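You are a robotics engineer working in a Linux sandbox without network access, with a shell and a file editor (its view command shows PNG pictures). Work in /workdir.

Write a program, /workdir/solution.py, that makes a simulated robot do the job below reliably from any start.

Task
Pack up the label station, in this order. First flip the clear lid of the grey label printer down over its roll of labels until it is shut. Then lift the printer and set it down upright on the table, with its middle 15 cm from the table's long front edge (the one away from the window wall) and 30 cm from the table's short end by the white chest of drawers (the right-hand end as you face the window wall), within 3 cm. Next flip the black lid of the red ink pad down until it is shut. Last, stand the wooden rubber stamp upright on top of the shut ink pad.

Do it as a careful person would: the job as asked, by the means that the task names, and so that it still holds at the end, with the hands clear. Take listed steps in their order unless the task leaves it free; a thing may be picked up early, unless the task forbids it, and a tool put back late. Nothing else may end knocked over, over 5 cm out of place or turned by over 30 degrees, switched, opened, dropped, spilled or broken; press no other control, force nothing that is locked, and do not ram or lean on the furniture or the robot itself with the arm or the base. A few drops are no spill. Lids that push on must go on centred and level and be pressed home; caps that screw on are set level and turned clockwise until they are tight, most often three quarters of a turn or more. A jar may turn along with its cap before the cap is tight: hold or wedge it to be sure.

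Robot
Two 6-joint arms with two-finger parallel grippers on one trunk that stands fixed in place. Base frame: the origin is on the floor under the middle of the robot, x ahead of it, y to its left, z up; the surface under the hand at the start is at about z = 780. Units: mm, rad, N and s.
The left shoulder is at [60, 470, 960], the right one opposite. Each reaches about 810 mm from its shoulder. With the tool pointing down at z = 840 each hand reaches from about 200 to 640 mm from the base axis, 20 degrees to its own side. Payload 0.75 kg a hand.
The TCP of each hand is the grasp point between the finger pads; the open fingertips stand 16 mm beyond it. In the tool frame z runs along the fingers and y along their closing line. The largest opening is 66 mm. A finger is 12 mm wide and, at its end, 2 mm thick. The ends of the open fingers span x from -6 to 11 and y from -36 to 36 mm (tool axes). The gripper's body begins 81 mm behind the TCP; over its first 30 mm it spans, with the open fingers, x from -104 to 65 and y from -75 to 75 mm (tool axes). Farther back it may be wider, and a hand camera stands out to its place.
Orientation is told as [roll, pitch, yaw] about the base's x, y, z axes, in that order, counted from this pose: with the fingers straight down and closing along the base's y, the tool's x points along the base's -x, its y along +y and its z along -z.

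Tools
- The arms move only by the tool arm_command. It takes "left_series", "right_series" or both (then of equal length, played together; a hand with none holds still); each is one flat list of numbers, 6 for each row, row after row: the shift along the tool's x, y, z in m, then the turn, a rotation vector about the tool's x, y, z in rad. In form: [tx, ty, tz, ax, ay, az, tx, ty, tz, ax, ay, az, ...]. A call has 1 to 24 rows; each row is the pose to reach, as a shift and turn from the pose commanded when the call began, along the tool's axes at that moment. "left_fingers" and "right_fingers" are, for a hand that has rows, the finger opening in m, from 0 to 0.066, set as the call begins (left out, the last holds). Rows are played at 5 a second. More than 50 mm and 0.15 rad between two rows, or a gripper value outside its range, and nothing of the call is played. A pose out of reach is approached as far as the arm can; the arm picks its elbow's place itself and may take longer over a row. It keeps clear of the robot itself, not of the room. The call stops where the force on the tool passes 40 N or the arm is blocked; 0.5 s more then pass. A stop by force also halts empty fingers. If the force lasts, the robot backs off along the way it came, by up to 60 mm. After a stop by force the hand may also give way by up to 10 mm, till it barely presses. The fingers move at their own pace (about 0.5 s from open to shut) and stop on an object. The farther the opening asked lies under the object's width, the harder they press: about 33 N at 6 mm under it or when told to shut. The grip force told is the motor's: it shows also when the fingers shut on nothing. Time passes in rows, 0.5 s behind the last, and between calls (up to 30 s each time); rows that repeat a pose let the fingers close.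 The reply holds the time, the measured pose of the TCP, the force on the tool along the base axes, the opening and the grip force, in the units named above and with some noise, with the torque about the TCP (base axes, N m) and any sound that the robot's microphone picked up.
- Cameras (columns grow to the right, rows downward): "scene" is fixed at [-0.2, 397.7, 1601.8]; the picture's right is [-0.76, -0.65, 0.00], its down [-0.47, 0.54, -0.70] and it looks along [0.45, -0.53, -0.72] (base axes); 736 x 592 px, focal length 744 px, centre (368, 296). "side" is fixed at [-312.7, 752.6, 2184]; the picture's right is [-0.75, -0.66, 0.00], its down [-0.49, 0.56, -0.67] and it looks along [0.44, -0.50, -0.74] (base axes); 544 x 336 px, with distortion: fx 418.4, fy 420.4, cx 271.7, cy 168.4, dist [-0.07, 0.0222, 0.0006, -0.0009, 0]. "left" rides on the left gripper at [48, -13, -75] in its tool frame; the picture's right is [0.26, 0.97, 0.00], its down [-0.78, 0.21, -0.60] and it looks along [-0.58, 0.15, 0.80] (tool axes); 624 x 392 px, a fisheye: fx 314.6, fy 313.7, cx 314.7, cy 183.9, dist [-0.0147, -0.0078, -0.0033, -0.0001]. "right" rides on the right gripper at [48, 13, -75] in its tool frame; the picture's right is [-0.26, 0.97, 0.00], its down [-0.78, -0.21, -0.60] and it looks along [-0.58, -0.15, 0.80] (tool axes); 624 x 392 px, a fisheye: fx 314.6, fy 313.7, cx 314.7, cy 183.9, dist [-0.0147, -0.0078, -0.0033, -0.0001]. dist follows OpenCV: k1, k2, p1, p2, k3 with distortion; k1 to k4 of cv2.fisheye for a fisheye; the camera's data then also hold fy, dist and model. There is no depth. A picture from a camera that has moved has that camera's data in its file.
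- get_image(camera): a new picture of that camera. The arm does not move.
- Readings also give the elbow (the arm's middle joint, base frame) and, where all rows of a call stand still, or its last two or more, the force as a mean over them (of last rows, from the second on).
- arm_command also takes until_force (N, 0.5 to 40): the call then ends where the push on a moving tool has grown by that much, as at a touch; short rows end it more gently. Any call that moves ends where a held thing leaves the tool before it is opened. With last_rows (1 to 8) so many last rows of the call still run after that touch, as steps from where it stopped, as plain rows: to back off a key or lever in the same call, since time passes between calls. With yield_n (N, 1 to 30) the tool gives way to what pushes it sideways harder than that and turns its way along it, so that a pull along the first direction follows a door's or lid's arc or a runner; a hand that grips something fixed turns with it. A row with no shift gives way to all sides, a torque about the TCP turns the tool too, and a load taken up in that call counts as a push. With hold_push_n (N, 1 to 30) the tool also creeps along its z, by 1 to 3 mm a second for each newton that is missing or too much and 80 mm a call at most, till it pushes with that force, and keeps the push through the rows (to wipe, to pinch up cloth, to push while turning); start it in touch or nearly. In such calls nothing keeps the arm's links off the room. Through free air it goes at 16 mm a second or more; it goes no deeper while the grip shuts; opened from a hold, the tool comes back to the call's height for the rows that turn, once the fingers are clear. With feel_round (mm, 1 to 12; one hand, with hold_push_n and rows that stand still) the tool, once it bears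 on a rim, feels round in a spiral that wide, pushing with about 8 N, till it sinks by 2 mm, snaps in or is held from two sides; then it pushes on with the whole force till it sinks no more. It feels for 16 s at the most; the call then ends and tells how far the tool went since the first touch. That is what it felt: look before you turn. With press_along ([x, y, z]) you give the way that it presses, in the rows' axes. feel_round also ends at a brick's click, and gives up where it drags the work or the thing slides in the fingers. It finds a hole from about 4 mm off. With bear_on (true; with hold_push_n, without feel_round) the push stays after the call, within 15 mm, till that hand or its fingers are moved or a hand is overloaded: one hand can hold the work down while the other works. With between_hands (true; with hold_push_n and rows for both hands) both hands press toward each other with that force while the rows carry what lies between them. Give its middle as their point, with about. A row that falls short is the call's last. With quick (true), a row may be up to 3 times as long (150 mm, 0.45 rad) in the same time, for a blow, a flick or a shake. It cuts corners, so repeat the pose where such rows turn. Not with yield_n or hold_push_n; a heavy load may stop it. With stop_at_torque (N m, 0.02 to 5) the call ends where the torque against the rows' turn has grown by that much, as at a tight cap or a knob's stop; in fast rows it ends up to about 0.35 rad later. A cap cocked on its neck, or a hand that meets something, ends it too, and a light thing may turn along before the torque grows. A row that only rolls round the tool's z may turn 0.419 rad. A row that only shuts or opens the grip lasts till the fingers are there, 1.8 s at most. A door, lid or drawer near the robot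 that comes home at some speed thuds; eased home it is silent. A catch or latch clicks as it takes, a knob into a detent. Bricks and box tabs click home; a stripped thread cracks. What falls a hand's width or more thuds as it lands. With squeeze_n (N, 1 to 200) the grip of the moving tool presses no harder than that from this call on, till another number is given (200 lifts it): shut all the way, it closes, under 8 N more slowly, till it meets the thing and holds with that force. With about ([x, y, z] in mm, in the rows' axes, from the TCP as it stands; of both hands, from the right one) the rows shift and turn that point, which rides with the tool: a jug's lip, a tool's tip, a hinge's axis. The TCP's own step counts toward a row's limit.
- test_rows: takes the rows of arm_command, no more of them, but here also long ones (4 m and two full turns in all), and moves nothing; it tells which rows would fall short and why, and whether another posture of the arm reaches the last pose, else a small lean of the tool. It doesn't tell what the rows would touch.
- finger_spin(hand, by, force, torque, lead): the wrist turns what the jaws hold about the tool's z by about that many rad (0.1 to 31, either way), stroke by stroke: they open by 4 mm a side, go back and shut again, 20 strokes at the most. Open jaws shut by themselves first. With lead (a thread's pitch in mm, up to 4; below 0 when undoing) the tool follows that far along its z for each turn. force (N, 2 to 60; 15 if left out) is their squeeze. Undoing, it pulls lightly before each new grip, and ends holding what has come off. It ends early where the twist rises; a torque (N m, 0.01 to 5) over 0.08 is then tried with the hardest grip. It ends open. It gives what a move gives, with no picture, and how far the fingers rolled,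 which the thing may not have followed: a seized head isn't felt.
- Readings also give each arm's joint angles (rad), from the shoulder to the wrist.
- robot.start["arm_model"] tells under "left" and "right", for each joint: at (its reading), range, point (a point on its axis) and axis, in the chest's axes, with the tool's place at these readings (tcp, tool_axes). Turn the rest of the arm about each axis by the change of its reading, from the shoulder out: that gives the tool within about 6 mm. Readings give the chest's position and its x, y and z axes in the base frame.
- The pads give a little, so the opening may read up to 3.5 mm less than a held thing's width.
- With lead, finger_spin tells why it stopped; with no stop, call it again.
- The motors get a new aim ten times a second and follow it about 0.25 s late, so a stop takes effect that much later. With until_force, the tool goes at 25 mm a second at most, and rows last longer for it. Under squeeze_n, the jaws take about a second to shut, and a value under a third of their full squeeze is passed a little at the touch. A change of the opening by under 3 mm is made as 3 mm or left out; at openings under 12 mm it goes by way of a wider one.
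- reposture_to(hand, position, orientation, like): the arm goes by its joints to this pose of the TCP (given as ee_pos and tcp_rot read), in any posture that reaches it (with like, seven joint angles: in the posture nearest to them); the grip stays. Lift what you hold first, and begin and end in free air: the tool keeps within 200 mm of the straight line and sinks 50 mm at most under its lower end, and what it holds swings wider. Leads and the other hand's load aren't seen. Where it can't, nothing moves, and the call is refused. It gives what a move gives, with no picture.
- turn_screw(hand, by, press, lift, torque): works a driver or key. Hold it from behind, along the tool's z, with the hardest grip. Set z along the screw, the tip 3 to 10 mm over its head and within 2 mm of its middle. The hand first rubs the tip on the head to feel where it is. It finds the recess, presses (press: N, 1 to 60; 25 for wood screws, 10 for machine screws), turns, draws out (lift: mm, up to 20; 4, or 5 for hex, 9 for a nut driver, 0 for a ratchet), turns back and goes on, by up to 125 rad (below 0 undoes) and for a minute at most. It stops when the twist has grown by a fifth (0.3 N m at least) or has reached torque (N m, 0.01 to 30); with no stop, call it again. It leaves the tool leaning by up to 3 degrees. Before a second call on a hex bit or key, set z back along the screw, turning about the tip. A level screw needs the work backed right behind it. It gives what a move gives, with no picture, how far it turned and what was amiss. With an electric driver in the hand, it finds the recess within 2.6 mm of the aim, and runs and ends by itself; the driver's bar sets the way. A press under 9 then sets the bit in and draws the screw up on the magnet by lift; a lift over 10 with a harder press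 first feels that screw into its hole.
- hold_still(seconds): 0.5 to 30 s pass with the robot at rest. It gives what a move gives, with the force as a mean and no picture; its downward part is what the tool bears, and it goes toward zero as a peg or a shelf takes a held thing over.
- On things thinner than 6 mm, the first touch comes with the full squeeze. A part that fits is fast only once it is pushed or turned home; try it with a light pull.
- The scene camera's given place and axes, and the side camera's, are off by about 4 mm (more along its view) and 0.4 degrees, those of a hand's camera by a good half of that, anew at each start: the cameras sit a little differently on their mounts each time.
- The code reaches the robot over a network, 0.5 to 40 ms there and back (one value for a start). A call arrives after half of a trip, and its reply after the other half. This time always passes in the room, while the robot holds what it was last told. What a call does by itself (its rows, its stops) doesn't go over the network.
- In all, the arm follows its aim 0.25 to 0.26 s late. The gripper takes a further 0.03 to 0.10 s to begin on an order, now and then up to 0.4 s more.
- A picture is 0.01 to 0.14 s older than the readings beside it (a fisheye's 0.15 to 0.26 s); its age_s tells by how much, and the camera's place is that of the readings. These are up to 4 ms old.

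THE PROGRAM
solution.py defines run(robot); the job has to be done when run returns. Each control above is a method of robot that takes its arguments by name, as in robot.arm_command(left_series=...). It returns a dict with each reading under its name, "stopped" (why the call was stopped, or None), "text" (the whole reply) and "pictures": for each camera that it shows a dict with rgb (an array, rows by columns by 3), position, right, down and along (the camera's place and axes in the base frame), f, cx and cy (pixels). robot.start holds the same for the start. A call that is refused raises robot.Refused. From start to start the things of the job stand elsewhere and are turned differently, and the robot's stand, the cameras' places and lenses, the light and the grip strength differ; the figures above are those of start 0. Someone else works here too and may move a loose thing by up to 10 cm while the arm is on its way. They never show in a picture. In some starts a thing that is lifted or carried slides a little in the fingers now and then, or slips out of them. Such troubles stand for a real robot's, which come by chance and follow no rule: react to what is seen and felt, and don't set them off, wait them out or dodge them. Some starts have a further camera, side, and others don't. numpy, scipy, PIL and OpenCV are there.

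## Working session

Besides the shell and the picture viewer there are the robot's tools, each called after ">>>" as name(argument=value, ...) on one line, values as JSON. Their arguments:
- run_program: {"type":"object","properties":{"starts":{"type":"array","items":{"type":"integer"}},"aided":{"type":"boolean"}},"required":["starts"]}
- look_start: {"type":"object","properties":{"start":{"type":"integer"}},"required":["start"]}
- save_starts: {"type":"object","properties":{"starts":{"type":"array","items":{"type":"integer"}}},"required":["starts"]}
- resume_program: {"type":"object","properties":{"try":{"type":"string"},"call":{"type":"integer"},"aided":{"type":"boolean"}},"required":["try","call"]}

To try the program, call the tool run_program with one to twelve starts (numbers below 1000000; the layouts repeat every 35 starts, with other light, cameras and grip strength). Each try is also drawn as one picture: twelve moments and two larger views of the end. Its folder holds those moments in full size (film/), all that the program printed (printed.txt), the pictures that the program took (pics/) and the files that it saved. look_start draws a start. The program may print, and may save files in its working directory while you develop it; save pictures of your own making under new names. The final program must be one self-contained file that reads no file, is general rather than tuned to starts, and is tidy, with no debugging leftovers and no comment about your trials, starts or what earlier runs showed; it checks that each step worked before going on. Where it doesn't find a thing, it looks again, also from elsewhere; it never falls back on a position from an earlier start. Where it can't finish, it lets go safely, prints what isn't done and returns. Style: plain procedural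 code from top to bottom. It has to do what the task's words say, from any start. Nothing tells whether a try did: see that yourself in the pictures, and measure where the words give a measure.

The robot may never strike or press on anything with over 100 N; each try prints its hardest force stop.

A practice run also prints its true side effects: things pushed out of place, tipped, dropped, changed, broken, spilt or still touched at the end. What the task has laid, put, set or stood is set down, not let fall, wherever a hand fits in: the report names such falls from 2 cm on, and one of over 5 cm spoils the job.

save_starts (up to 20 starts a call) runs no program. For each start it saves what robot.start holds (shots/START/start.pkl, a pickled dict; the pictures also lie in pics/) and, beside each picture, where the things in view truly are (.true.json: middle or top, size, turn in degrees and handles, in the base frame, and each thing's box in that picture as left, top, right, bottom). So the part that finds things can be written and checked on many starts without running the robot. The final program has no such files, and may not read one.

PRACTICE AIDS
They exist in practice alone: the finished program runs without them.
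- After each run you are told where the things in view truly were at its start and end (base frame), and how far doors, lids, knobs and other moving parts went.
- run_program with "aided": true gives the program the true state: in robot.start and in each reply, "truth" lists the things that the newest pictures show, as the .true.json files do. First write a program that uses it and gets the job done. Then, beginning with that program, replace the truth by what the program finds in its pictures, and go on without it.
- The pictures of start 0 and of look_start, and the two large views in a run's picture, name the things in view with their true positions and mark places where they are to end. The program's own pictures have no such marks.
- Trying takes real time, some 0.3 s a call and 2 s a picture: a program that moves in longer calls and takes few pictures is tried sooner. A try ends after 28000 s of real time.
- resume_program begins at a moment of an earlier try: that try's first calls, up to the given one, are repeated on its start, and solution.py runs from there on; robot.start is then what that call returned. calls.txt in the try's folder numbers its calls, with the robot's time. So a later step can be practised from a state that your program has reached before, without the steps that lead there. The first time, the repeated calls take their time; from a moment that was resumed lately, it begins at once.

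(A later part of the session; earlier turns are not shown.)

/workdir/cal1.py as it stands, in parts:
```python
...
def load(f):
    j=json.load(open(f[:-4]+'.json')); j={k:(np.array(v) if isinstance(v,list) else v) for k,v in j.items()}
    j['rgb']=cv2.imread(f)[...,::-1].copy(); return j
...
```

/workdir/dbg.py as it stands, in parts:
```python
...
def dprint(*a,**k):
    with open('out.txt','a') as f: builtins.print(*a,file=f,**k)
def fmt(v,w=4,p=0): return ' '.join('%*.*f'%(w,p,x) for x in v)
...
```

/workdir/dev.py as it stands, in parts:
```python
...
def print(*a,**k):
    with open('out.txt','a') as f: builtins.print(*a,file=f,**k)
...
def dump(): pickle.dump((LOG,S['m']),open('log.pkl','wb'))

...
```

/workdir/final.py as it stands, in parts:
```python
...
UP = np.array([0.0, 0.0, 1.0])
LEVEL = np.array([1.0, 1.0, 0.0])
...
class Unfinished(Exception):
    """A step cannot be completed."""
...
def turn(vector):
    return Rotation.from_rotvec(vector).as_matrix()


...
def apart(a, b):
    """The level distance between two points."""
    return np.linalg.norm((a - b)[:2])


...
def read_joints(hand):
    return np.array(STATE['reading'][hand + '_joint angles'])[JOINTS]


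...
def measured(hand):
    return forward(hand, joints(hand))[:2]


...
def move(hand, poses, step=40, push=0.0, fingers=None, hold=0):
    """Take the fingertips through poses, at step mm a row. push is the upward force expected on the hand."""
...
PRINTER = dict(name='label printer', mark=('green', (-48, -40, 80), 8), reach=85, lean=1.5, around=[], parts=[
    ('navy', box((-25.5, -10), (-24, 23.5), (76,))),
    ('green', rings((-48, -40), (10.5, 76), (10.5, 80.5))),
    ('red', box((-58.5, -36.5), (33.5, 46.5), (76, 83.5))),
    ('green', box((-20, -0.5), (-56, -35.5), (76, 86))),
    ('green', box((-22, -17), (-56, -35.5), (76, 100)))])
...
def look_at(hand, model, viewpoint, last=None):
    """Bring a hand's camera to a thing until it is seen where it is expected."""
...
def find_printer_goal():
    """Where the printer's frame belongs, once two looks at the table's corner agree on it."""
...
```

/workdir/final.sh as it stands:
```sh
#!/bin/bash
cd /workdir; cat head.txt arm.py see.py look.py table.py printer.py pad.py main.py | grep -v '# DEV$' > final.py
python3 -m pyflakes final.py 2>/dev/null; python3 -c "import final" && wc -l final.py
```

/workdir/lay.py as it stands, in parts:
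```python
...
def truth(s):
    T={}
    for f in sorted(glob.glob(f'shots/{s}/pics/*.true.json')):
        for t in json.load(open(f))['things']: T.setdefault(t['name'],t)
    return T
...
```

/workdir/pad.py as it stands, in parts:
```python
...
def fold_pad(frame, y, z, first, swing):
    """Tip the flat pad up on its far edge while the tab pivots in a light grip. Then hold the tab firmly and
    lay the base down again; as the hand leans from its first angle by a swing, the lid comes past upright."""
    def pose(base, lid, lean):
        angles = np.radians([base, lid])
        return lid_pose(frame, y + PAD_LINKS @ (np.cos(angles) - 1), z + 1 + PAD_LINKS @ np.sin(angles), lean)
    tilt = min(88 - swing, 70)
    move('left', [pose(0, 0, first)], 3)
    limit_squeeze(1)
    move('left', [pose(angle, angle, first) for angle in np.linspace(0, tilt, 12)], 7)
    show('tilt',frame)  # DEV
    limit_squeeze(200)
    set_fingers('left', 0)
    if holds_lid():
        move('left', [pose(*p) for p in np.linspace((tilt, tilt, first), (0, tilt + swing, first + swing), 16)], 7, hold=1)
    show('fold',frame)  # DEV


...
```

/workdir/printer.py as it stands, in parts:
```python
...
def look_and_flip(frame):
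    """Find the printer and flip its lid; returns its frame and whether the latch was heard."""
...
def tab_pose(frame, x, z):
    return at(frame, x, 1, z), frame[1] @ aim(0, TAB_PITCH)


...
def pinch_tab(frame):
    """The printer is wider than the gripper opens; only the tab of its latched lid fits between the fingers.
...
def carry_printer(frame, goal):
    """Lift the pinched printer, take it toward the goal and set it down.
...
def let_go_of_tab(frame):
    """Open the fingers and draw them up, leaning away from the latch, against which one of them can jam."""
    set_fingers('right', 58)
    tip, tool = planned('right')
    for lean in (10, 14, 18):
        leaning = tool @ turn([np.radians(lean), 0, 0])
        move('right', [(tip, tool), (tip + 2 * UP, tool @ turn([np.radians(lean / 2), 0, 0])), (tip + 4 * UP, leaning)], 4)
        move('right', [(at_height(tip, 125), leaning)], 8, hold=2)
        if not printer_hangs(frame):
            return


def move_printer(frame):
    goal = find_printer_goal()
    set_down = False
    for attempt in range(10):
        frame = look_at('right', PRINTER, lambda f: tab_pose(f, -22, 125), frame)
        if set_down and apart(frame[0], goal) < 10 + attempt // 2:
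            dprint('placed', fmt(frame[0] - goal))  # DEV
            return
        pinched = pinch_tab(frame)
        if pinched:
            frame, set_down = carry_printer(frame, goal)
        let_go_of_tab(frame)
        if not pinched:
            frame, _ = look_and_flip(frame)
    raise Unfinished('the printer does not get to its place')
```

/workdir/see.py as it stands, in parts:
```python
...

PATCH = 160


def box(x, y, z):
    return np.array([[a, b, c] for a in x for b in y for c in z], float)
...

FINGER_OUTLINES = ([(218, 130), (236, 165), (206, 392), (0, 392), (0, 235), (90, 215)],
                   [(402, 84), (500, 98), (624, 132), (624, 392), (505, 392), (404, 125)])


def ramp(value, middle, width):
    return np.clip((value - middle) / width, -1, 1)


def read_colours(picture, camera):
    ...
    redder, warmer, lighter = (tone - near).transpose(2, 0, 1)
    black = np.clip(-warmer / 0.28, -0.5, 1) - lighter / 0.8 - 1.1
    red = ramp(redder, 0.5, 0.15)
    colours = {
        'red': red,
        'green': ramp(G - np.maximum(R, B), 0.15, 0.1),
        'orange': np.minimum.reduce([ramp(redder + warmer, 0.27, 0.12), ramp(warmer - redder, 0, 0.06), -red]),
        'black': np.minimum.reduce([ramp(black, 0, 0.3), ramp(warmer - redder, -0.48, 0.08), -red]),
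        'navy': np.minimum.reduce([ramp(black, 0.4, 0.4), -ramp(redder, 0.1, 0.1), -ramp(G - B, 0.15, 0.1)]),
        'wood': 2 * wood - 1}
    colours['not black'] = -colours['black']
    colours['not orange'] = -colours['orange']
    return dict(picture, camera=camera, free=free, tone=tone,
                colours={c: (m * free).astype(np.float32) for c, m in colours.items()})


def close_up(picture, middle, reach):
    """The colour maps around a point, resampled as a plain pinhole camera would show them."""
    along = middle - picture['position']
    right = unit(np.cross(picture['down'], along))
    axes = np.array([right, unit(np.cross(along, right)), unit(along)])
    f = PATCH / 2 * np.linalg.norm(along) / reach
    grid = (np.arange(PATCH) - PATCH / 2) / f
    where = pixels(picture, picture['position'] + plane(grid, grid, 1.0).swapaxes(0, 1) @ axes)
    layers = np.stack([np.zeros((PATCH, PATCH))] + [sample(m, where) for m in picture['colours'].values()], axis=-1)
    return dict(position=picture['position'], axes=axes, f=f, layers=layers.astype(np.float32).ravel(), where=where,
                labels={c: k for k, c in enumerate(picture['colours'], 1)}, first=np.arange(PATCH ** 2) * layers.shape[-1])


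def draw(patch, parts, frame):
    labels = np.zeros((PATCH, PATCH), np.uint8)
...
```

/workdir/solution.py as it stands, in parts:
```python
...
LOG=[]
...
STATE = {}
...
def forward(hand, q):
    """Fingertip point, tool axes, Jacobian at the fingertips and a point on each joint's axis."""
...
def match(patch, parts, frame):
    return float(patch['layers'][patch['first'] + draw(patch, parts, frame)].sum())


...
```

```bash
cd /workdir && cat > err.py <<'P'
import glob,numpy as np
E={'097':{5070:(372,-251,380,-250),5071:(382,-205,380,-200),5072:(422,-307,430,-300),5073:(420,-194,430,-201),5074:(376,-302,380,-300),5075:(423,-252,430,-251),5076:(411,-239,430,-250),5077:(362,-192,380,-200),5078:(424,-195,430,-201),5079:(418,-287,430,-300),5080:(378,-201,380,-201),5081:(475,-251,480,-250)},
'088':{5042:(355,-192,380,-201),5043:(427,-202,430,-201),5047:(375,-300,380,-301),5053:(368,-249,380,-251),5063:(427,-304,430,-300),5065:(379,-316,380,-300)},
'089':{5065:(379,-312,380,-300),5048:(418,-189,430,-201),5051:(371,-240,380,-250),5056:(465,-193,480,-201)}}
A=[]
for r,v in E.items():
  for s,(x,y,gx,gy) in v.items():
    L=open('runs/%s_start%d/out.txt'%(r,s)).read().split('\n')
    g=np.mean([list(map(float,l.split()[1:3])) for l in L if l.startswith('  goal')][-2:],axis=0)
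    p=np.array([list(map(float,l.split()[1:3])) for l in L if l.startswith('placed')][0])
    e=np.array([x-gx,y-gy]); ge=g-[gx-5,gy]; pe=g+p-[x,y]
    A.append(np.r_[e,p,ge,pe]); z=[l for l in L if 'right printer' in l][-1].split('zero')[1]
    print(s,'err',e,'resid',p,'goalerr',ge.round(),'printer seen err',pe.round(),'hops',sum(l.startswith('hop') for l in L),z)
A=np.array(A); print(A.mean(0).round(1),A.std(0).round(1))
P
python3 err.py
```

```text
5070 err [-8 -1] resid [-1. -1.] goalerr [ 6. -6.] printer seen err [ 8. -6.] hops 1  -0.2 -0.0 -0.0 -1.6 -1.1  0.7
5071 err [ 2 -5] resid [-3. -3.] goalerr [4. 2.] printer seen err [-6.  4.] hops 2  -0.4 -0.3 -0.2  3.2  1.4  1.9
5072 err [-8 -7] resid [-1. -2.] goalerr [ 4. -2.] printer seen err [6. 2.] hops 2  -0.1 -0.2 -0.2  2.0 -1.5  0.6
5073 err [-10   7] resid [-3.  3.] goalerr [ 2. -2.] printer seen err [ 4. -6.] hops 1   0.2 -0.0 -0.0 -2.6 -0.6 -2.3
5074 err [-4 -2] resid [-0.  1.] goalerr [ 7. -7.] printer seen err [ 6. -4.] hops 2  -0.1 -0.0 -0.0 -1.3 -1.0  0.3
5075 err [-7 -1] resid [-0. -2.] goalerr [4. 2.] printer seen err [6. 1.] hops 1   0.3 -0.1 -0.1 -0.0 -1.5 -1.5
5076 err [-19  11] resid [-4.  3.] goalerr [7. 0.] printer seen err [17. -8.] hops 2  -0.5 -0.0 -0.1 -2.3 -3.5  3.6
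5077 err [-18   8] resid [-3. -1.] goalerr [-4. -4.] printer seen err [  6. -13.] hops 2   0.4  0.2  0.1 -7.2  0.3 -4.1
5078 err [-6  6] resid [-2.  3.] goalerr [4. 2.] printer seen err [ 3. -2.] hops 2   0.9 -0.0 -0.0 -2.9 -0.2 -6.4
5079 err [-12  13] resid [-1. -0.] goalerr [2. 0.] printer seen err [  8. -13.] hops 1  -0.2 -0.0 -0.0 -4.4 -0.9  0.3
5080 err [-2  0] resid [-5.  2.] goalerr [ 2. -2.] printer seen err [-6. -0.] hops 2  -0.0  0.1  0.1 -1.2  2.5 -0.8
5081 err [-5 -1] resid [-4.  1.] goalerr [4. 1.] printer seen err [-0.  3.] hops 2  -0.7 -0.0 -0.0  1.9  0.1  4.2
5042 err [-25   9] resid [-1.  1.] goalerr [-12.  -6.] printer seen err [  7. -14.] hops 2   0.6  0.1  0.1 -7.2  0.7 -5.1
5043 err [-3 -1] resid [-2. -1.] goalerr [ 6. -3.] printer seen err [ 2. -3.] hops 4   0.9  0.0 -0.0 -3.2 -0.0 -6.4
5047 err [-5  1] resid [-5. -0.] goalerr [ 8. -4.] printer seen err [ 3. -5.] hops 1   0.3 -0.1 -0.1 -2.4 -0.2 -2.5
5053 err [-12   2] resid [-3. -0.] goalerr [-2. -2.] printer seen err [ 2. -4.] hops 1  -0.3 -0.2 -0.1 -1.9  1.2  1.5
5063 err [-3 -4] resid [-2. -3.] goalerr [8. 3.] printer seen err [4. 4.] hops 2   0.2 -0.2 -0.2  1.4 -1.3 -0.7
5065 err [ -1 -16] resid [-2. -0.] goalerr [ 0. -6.] printer seen err [-6. 10.] hops 3   0.1 -0.1 -0.0  3.6  1.1 -0.0
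5065 err [ -1 -12] resid [-5. -2.] goalerr [3. 0.] printer seen err [-6. 10.] hops 3   0.1 -0.1 -0.0  3.9  0.9 -0.2
5048 err [-12  12] resid [-4.  3.] goalerr [-4.  4.] printer seen err [-1. -6.] hops 1  -0.3  0.0  0.0 -1.7  1.0  0.6
5051 err [-9 10] resid [-4. -0.] goalerr [-2.  2.] printer seen err [-2. -8.] hops 2   0.4  0.2  0.1 -4.4  1.5 -3.6
5056 err [-15   8] resid [-2.  2.] goalerr [-3.  0.] printer seen err [ 5. -6.] hops 2   0.2 -0.1 -0.1 -2.2 -0.3 -1.3
[-8.3  1.7 -2.6  0.2  1.9 -1.3  2.6 -2.8] [6.5 7.6 1.5 1.9 4.8 3.1 5.5 6.5]
```

```bash
cd /workdir && cat vt.py lay.py | head -50; cat > reg.py <<'P'
import glob,re,pickle,numpy as np
import solution as S
from lay import truth
S.STATE.update(model=pickle.loads(S.MODEL),chest=np.array([0,0,960.]))
rows=[]
for d in sorted(sum([glob.glob('runs/%s_*'%a) for a in ('046','047','059','069','077','086','087','088','089','097')],[])):
    try: LOG=pickle.load(open(d+'/log.pkl','rb'))
    except Exception: continue
    s=int(d.split('start')[1]); T=truth(s%35)
    L=open(d+'/out.txt').read().split('\n')
    sights=[]
    for i,l in enumerate(L):
        m=re.match(r'  t\s*(\d+) (\w+)\s+(\w+)\s+q(\S+) at',l)
        if m: sights.append((m[2],m[3],L[i+1].split()[1:3] if L[i+1].startswith('    ->') else None, any(x.startswith('hop') for x in L[:i])))
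    logs=[l for l in LOG if l['tag'].split()[0] in('label','ink','rubber')]
    if len(logs)!=len(sights): continue
    for k,(l,(cam,n,xy,hop)) in enumerate(zip(logs,sights)):
        if cam not in S.HANDS or xy is None or (n=='printer' and hop): continue
        nxt=[x for x in LOG[[id(y) for y in LOG].index(id(l))+1:]]
        if not nxt: continue
        z=nxt[0]['zero'][cam]
        name={'printer':'label printer','pad':'ink pad','stamp':'rubber stamp'}[n]
        if name not in T: continue
        c=np.array(T[name]['centre'],float); e=np.array(list(map(float,xy)))-c[:2]
        if np.linalg.norm(e)>32: continue
        tip,_,J,_=S.forward(cam,l['q'][cam]+z)
        eff=1000*J[:3]+np.cross(J[3:].T,c-tip).T
        rows.append((s,cam,n,e,eff[:2]*z,z))
pickle.dump(rows,open('reg.pkl','wb'))
for cam in S.HANDS:
    R=[r for r in rows if r[1]==cam]
    A=np.vstack([np.c_[r[4],np.eye(2)] for r in R]); b=np.concatenate([r[3] for r in R])
    k=np.linalg.lstsq(A,b,rcond=None)[0]
    print(cam,len(R),len({r[0] for r in R}),k.round(2),'rms',b.std().round(1),(b-A@k).std().round(1),'effect rms',A.std(0).round(1))
P
python3 reg.py
```

```text
import pickle,glob,json,time
exec(open('dbg.py').read()); exec(open('arm.py').read()); exec(open('see.py').read())
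from mont import *
from lay import truth as tr0
STATE.update(model=pickle.load(open('shots/0/start.pkl','rb'))['arm_model'],chest=np.array([0,0,960.]))
def logs(pat='031_*'):
    for d in sorted(p[:-8] for p in glob.glob('runs/'+pat+'/log.pkl')):
        for l in pickle.load(open(d+'/log.pkl','rb')):
            l['start']=int(d.split('start')[1]); yield l
def colour_view(p):
    c=p['colours']; o=np.full(p['rgb'].shape,128.)
    for k,col in (('wood',(200,190,150)),('black',(0,0,0)),('navy',(0,0,110)),('orange',(255,160,0)),('green',(0,255,0)),('red',(255,0,0))):
        w=np.clip(c[k],0,1)[...,None]; o=o*(1-w)+w*np.array(col)
    o[p['free']<0.5]=p['rgb'][p['free']<0.5]*2.0+60
    return np.clip(o,0,255).astype(np.uint8)

def overlay(p,model,frame,size=320):
    parts=model['parts']; mid=np.mean([q.mean(0) for _,q in parts],0)
    pa=close_up(p,frame[0]+frame[1]@mid,model['reach'])
    w=cv2.resize(pa['where'].astype(np.float32),(size,size),interpolation=cv2.INTER_LINEAR)
    im=cv2.remap(p['rgb'],w[...,0],w[...,1],cv2.INTER_CUBIC); im=(255*(im/255.)**0.7).astype(np.uint8)
    for c,q in parts:
        if c.startswith('not'): continue
        d=(q@frame[1].T+frame[0]-pa['position'])@pa['axes'].T
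        f=((d[:,:2]/d[:,2:]*pa['f']+PATCH/2+0.5)*size/PATCH-0.5)*16
        cv2.polylines(im,[cv2.convexHull(f.astype(np.int32))],True,(0,255,255),1,cv2.LINE_AA,4)
    return im
def wrap(a,m=360): return (a+m/2)%m-m/2
MODELS={'label printer':(lambda:PRINTER,90,360),'ink pad':(lambda:pad_model(100),0,360),'rubber stamp':(lambda:STAMP,0,180)}
import json,glob,numpy as np
def truth(s):
    T={}
    for f in sorted(glob.glob(f'shots/{s}/pics/*.true.json')):
        for t in json.load(open(f))['things']: T.setdefault(t['name'],t)
    return T
if __name__=='__main__':
  for s in range(35):
    T=truth(s); tb=T['sorting table']['top']; g=np.array([tb[0]-276,tb[1]-508])
    p=np.array(T['label printer']['centre'][:2]); pad=T['ink pad']; st=T.get('rubber stamp',{})
    c=p+[14,65]
    print('%2d pr %4d %4d goal %d %d move %3d D0 %d Dg %d | pad rel contact %4d %4d yaw %4d abs %d %d| stamp %s %s'%(s,*p,*g,np.linalg.norm(g-p),np.hypot(*(c-[60,470])),np.hypot(*(g+[14,65]-[60,470])),*(np.array(pad['centre'][:2])-c),pad['yaw'],*pad['centre'][:2],st.get('centre',[0,0])[:2],st.get('yaw')))
left 391 47 [ 2.  -2.7  0.6  0.5  0.6  0.1  2.7 -2.3] rms 9.6 6.5 effect rms [1.9 0.6 1.9 8.1 7.2 1.  0.5 0.5]
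right 186 48 [ 0.9  5.3  0.4  0.5  0.2  0.   0.4 -1.8] rms 6.3 4.0 effect rms [ 2.9  0.2  0.4 10.3  4.9  1.7  0.5  0.5]
```

```bash
cd /workdir && python3 - <<'P'
s=open('reg.py').read()
s=s.replace("        rows.append((s,cam,n,e,eff[:2]*z,z))","""        rows.append((s,cam,n,e,(tip-S.forward(cam,l['q'][cam])[0])[:2],z))
    gs=[np.array(list(map(float,l.split()[1:3]))) for l in L if l.startswith('  goal')]
    cs=[l for l in LOG if l['tag'].startswith('corner')]
    tb=T['sorting table']['top']
    if len(gs)==len(cs):
        for g,l in zip(gs,cs):
            z=l['zero']['right']; q=l['q']['right']
            rows.append((s,'goal','g',g-[tb[0]-281,tb[1]-508],(S.forward('right',q+z)[0]-S.forward('right',q)[0])[:2],z))""")
s=s[:s.index("for cam in S.HANDS:\n    R=")]+'''
for cam in ('left','right','goal'):
    R=[r for r in rows if r[1]==cam and np.linalg.norm(r[3])<35]
    A=np.vstack([np.c_[r[4],np.eye(2)] for r in R]); b=np.concatenate([r[3] for r in R])
    k=np.linalg.lstsq(A,b,rcond=None)[0]
    print(cam,len(R),len({r[0] for r in R}),k.round(2).tolist(),'rms',b.reshape(-1,2).std(0).round(1),(b-A@k).reshape(-1,2).std(0).round(1),'effect rms',A.std(0).round(1))
'''
open('reg.py','w').write(s)
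P
python3 reg.py
```

```text
left 391 47 [0.89, 2.69, 0.62] rms [9.3 9.6] [6.4 7.7] effect rms [7.1 0.5 0.5]
right 186 48 [0.62, 0.64, -1.33] rms [5.9 5.5] [3.7 4.5] effect rms [6.9 0.5 0.5]
goal 183 81 [0.25, 2.75, -1.86] rms [5.5 4.8] [5.1 4.6] effect rms [7.2 0.5 0.5]
```

```bash
cd /workdir && cat >> err.py <<'P'
import pickle, solution as S
S.STATE.update(model=pickle.loads(S.MODEL),chest=np.array([0,0,960.]))
D=[]
for r,v in E.items():
  for s in v:
    LOG=pickle.load(open('runs/%s_start%d/log.pkl'%(r,s),'rb'))
    i=[k for k,l in enumerate(LOG) if l['tag'].startswith('label') and l['hand']=='right'][-1]
    z=LOG[i+1]['zero']['right']; q=LOG[i]['q']['right']
    c=[l for l in LOG if l['tag'].startswith('corner')][-1]
    dr=lambda q,z:(S.forward('right',q+z)[0]-S.forward('right',q)[0])[:2]
    D.append(np.r_[dr(q,z),dr(c['q']['right'],c['zero']['right']),dr(c['q']['right'],z)])
D=np.array(D); b=(A[:,:2]-A[:,2:4]).ravel()
for cols in ([0],[0,1],[0,1,2]):
    M=np.c_[np.array([D[:,2*c:2*c+2].ravel() for c in cols]).T,np.tile(np.eye(2),(len(D),1))]
    k=np.linalg.lstsq(M,b,rcond=None)[0]; res=(b-M@k).reshape(-1,2)
    print(k.round(2).tolist(),b.reshape(-1,2).std(0).round(1),res.std(0).round(1),np.linalg.norm(res,axis=1).max().round(1))
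print(np.c_[b.reshape(-1,2),D].round(0)[[6,7,9,12,17,20]])
P
python3 err.py | tail -9
```

```text
[-0.78, -2.9, -0.67] [6.9 6.7] [3.7 4.6] 11.0
[-0.71, -0.08, -3.05, -0.76] [6.9 6.7] [3.8 4.4] 11.8
[-0.37, 3.16, -3.01, -3.73, -3.29] [6.9 6.7] [2.8 4. ] 10.1
[[-15.   8.  17.   0.  14.  -7.  16.  -7.]
 [-15.   9.  14. -14.   4. -20.   5. -24.]
 [-11.  13.  11. -11.   7. -14.   8. -17.]
 [-24.   8.  13. -14.   1. -19.   4. -24.]
 [  1. -16.  -9.   6.  -6.  10.  -7.  13.]
 [ -5.  10.   4. -13.  -2. -13.  -2. -16.]]
```

```bash
cd /workdir && python3 - <<'P'
s=open('printer.py').read()
old=s[s.index("def move_printer("):]
new='''def as_seen(point):
    """Where the right hand's camera will show a point close below it. The learnt zeros take out the hand's
    lean, but only about a quarter of the shift that they give the fingertips is real."""
    return point + 0.75 * (measured('right')[0] - forward('right', read_joints('right'))[0]) * LEVEL


def move_printer(frame):
    goal = find_printer_goal()
    set_down = False
    for attempt in range(10):
        frame = look_at('right', PRINTER, lambda f: tab_pose(f, -22, 125), frame)
        place = as_seen(goal)
        if set_down and apart(frame[0], place) < 10 + attempt // 2:
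            dprint('placed', fmt(frame[0] - place))  # DEV
            return
        pinched = pinch_tab(frame)
        if pinched:
            frame, set_down = carry_printer(frame, place)
        let_go_of_tab(frame)
        if not pinched:
            frame, _ = look_and_flip(frame)
    raise Unfinished('the printer does not get to its place')
'''
open('printer.py','w').write(s.replace(old,new))
P
./final.sh; awk 'length>120{print FILENAME": "FNR": "length}' final.py; grep -n "dprint\|dev_\|DEV\|r1(\|show(\|pickle\|LOG\|truth" final.py; python3 - <<'P'
import ast,re
src=open('/workdir/final.py').read()
t=ast.parse(src)
names=[n.name for n in t.body if isinstance(n,(ast.FunctionDef,ast.ClassDef))]+[x.id for n in t.body if isinstance(n,ast.Assign) for tg in n.targets for x in ast.walk(tg) if isinstance(x,ast.Name)]
for n in names:
    if len(re.findall(r'\b'+n+r'\b',src))<2: print('unused',n)
P
```

```text
1162 final.py
final.py: 420: 123
final.py: 871: 123
final.py: 1006: 123
unused run
```

```bash
cd /workdir && sed -n '420p;871p;1006p' final.py && python3 - <<'P'
def rep(f,a,b):
    s=open(f).read(); assert a in s,(f,a); open(f,'w').write(s.replace(a,b))
rep('see.py',"""    return dict(position=picture['position'], axes=axes, f=f, layers=layers.astype(np.float32).ravel(), where=where,
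                labels={c: k for k, c in enumerate(picture['colours'], 1)}, first=np.arange(PATCH ** 2) * layers.shape[-1])
""","""    return dict(position=picture['position'], axes=axes, f=f, layers=layers.astype(np.float32).ravel(),
                where=where,  # DEV
                labels={colour: k for k, colour in enumerate(picture['colours'], 1)},
                first=np.arange(PATCH ** 2) * layers.shape[-1])
""")
rep('printer.py',"""        leaning = tool @ turn([np.radians(lean), 0, 0])
        move('right', [(tip, tool), (tip + 2 * UP, tool @ turn([np.radians(lean / 2), 0, 0])), (tip + 4 * UP, leaning)], 4)
""","""        halfway, leaning = (tool @ turn([np.radians(angle), 0, 0]) for angle in (lean / 2, lean))
        move('right', [(tip, tool), (tip + 2 * UP, halfway), (tip + 4 * UP, leaning)], 4)
""")
rep('pad.py',"""        move('left', [pose(*p) for p in np.linspace((tilt, tilt, first), (0, tilt + swing, first + swing), 16)], 7, hold=1)
""","""        stages = np.linspace((tilt, tilt, first), (0, tilt + swing, first + swing), 16)
        move('left', [pose(*stage) for stage in stages], 7, hold=1)
""")
rep('see.py',"    return dict(picture, camera=camera, free=free, tone=tone,","    return dict(picture, camera=camera, free=free, tone=tone,")
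P
grep -n "'wood'" *.py | grep -v "^\(final\|solution\|t[0-9]\|e[0-9]\|vt\)" | head; ./final.sh; awk 'length>120{print FILENAME": "FNR": "length}' final.py
```

```text
                labels={c: k for k, c in enumerate(picture['colours'], 1)}, first=np.arange(PATCH ** 2) * layers.shape[-1])
        move('right', [(tip, tool), (tip + 2 * UP, tool @ turn([np.radians(lean / 2), 0, 0])), (tip + 4 * UP, leaning)], 4)
        move('left', [pose(*p) for p in np.linspace((tilt, tilt, first), (0, tilt + swing, first + swing), 16)], 7, hold=1)
see.py:121:        'wood': 2 * wood - 1}
1164 final.py
```

```bash
cd /workdir && python3 - <<'P'
def rep(f,a,b):
    s=open(f).read(); assert a in s,(f,a); open(f,'w').write(s.replace(a,b))
rep('see.py',"""-ramp(G - B, 0.15, 0.1)]),
        'wood': 2 * wood - 1}
""","""-ramp(G - B, 0.15, 0.1)])}
    colours['wood'] = 2 * wood - 1  # DEV
""")
rep('see.py',"""

FINGER_OUTLINES = ([(218, 130), (236, 165), (206, 392), (0, 392), (0, 235), (90, 215)],
                   [(402, 84), (500, 98), (624, 132), (624, 392), (505, 392), (404, 125)])
""","")
rep('see.py',"""PATCH = 160
""","""PATCH = 160
FINGER_OUTLINES = ([(218, 130), (236, 165), (206, 392), (0, 392), (0, 235), (90, 215)],
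                   [(402, 84), (500, 98), (624, 132), (624, 392), (505, 392), (404, 125)])
""")
P
./final.sh; python3 -m pycodestyle --max-line-length=120 final.py 2>&1 | grep -v E731 | head; grep -n -B2 -A2 "^def ramp" final.py; python3 - <<'P'
import symtable,builtins
src=open('/workdir/final.py').read()
import final
def walk(t):
    for s in t.get_symbols():
        if s.is_global() and s.is_referenced() and not hasattr(final,s.get_name()) and not hasattr(builtins,s.get_name()): print('undefined',s.get_name(),t.get_name())
    for c in t.get_children(): walk(c)
walk(symtable.symtable(src,'f','exec'))
P
grep -n "start\[" final.py; cp final.py solution.py; mkdir -p old/c4; cp arm.py see.py look.py table.py printer.py pad.py main.py final.py old/c4/
```

```text
1161 final.py
python3.13: No module named pycodestyle
369-
370-
371:def ramp(value, middle, width):
372-    return np.clip((value - middle) / width, -1, 1)
373-
undefined angle top
undefined colour top
undefined corners top
undefined yaw top
275:    STATE.update(robot=robot, reading=robot.start, heard='', model=robot.start['arm_model'],
276:                 chest=np.array(robot.start['chest position'], float))
277:    STATE['fixed cameras'] = [camera for camera in ('scene', 'side') if camera in robot.start['pictures']]
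```

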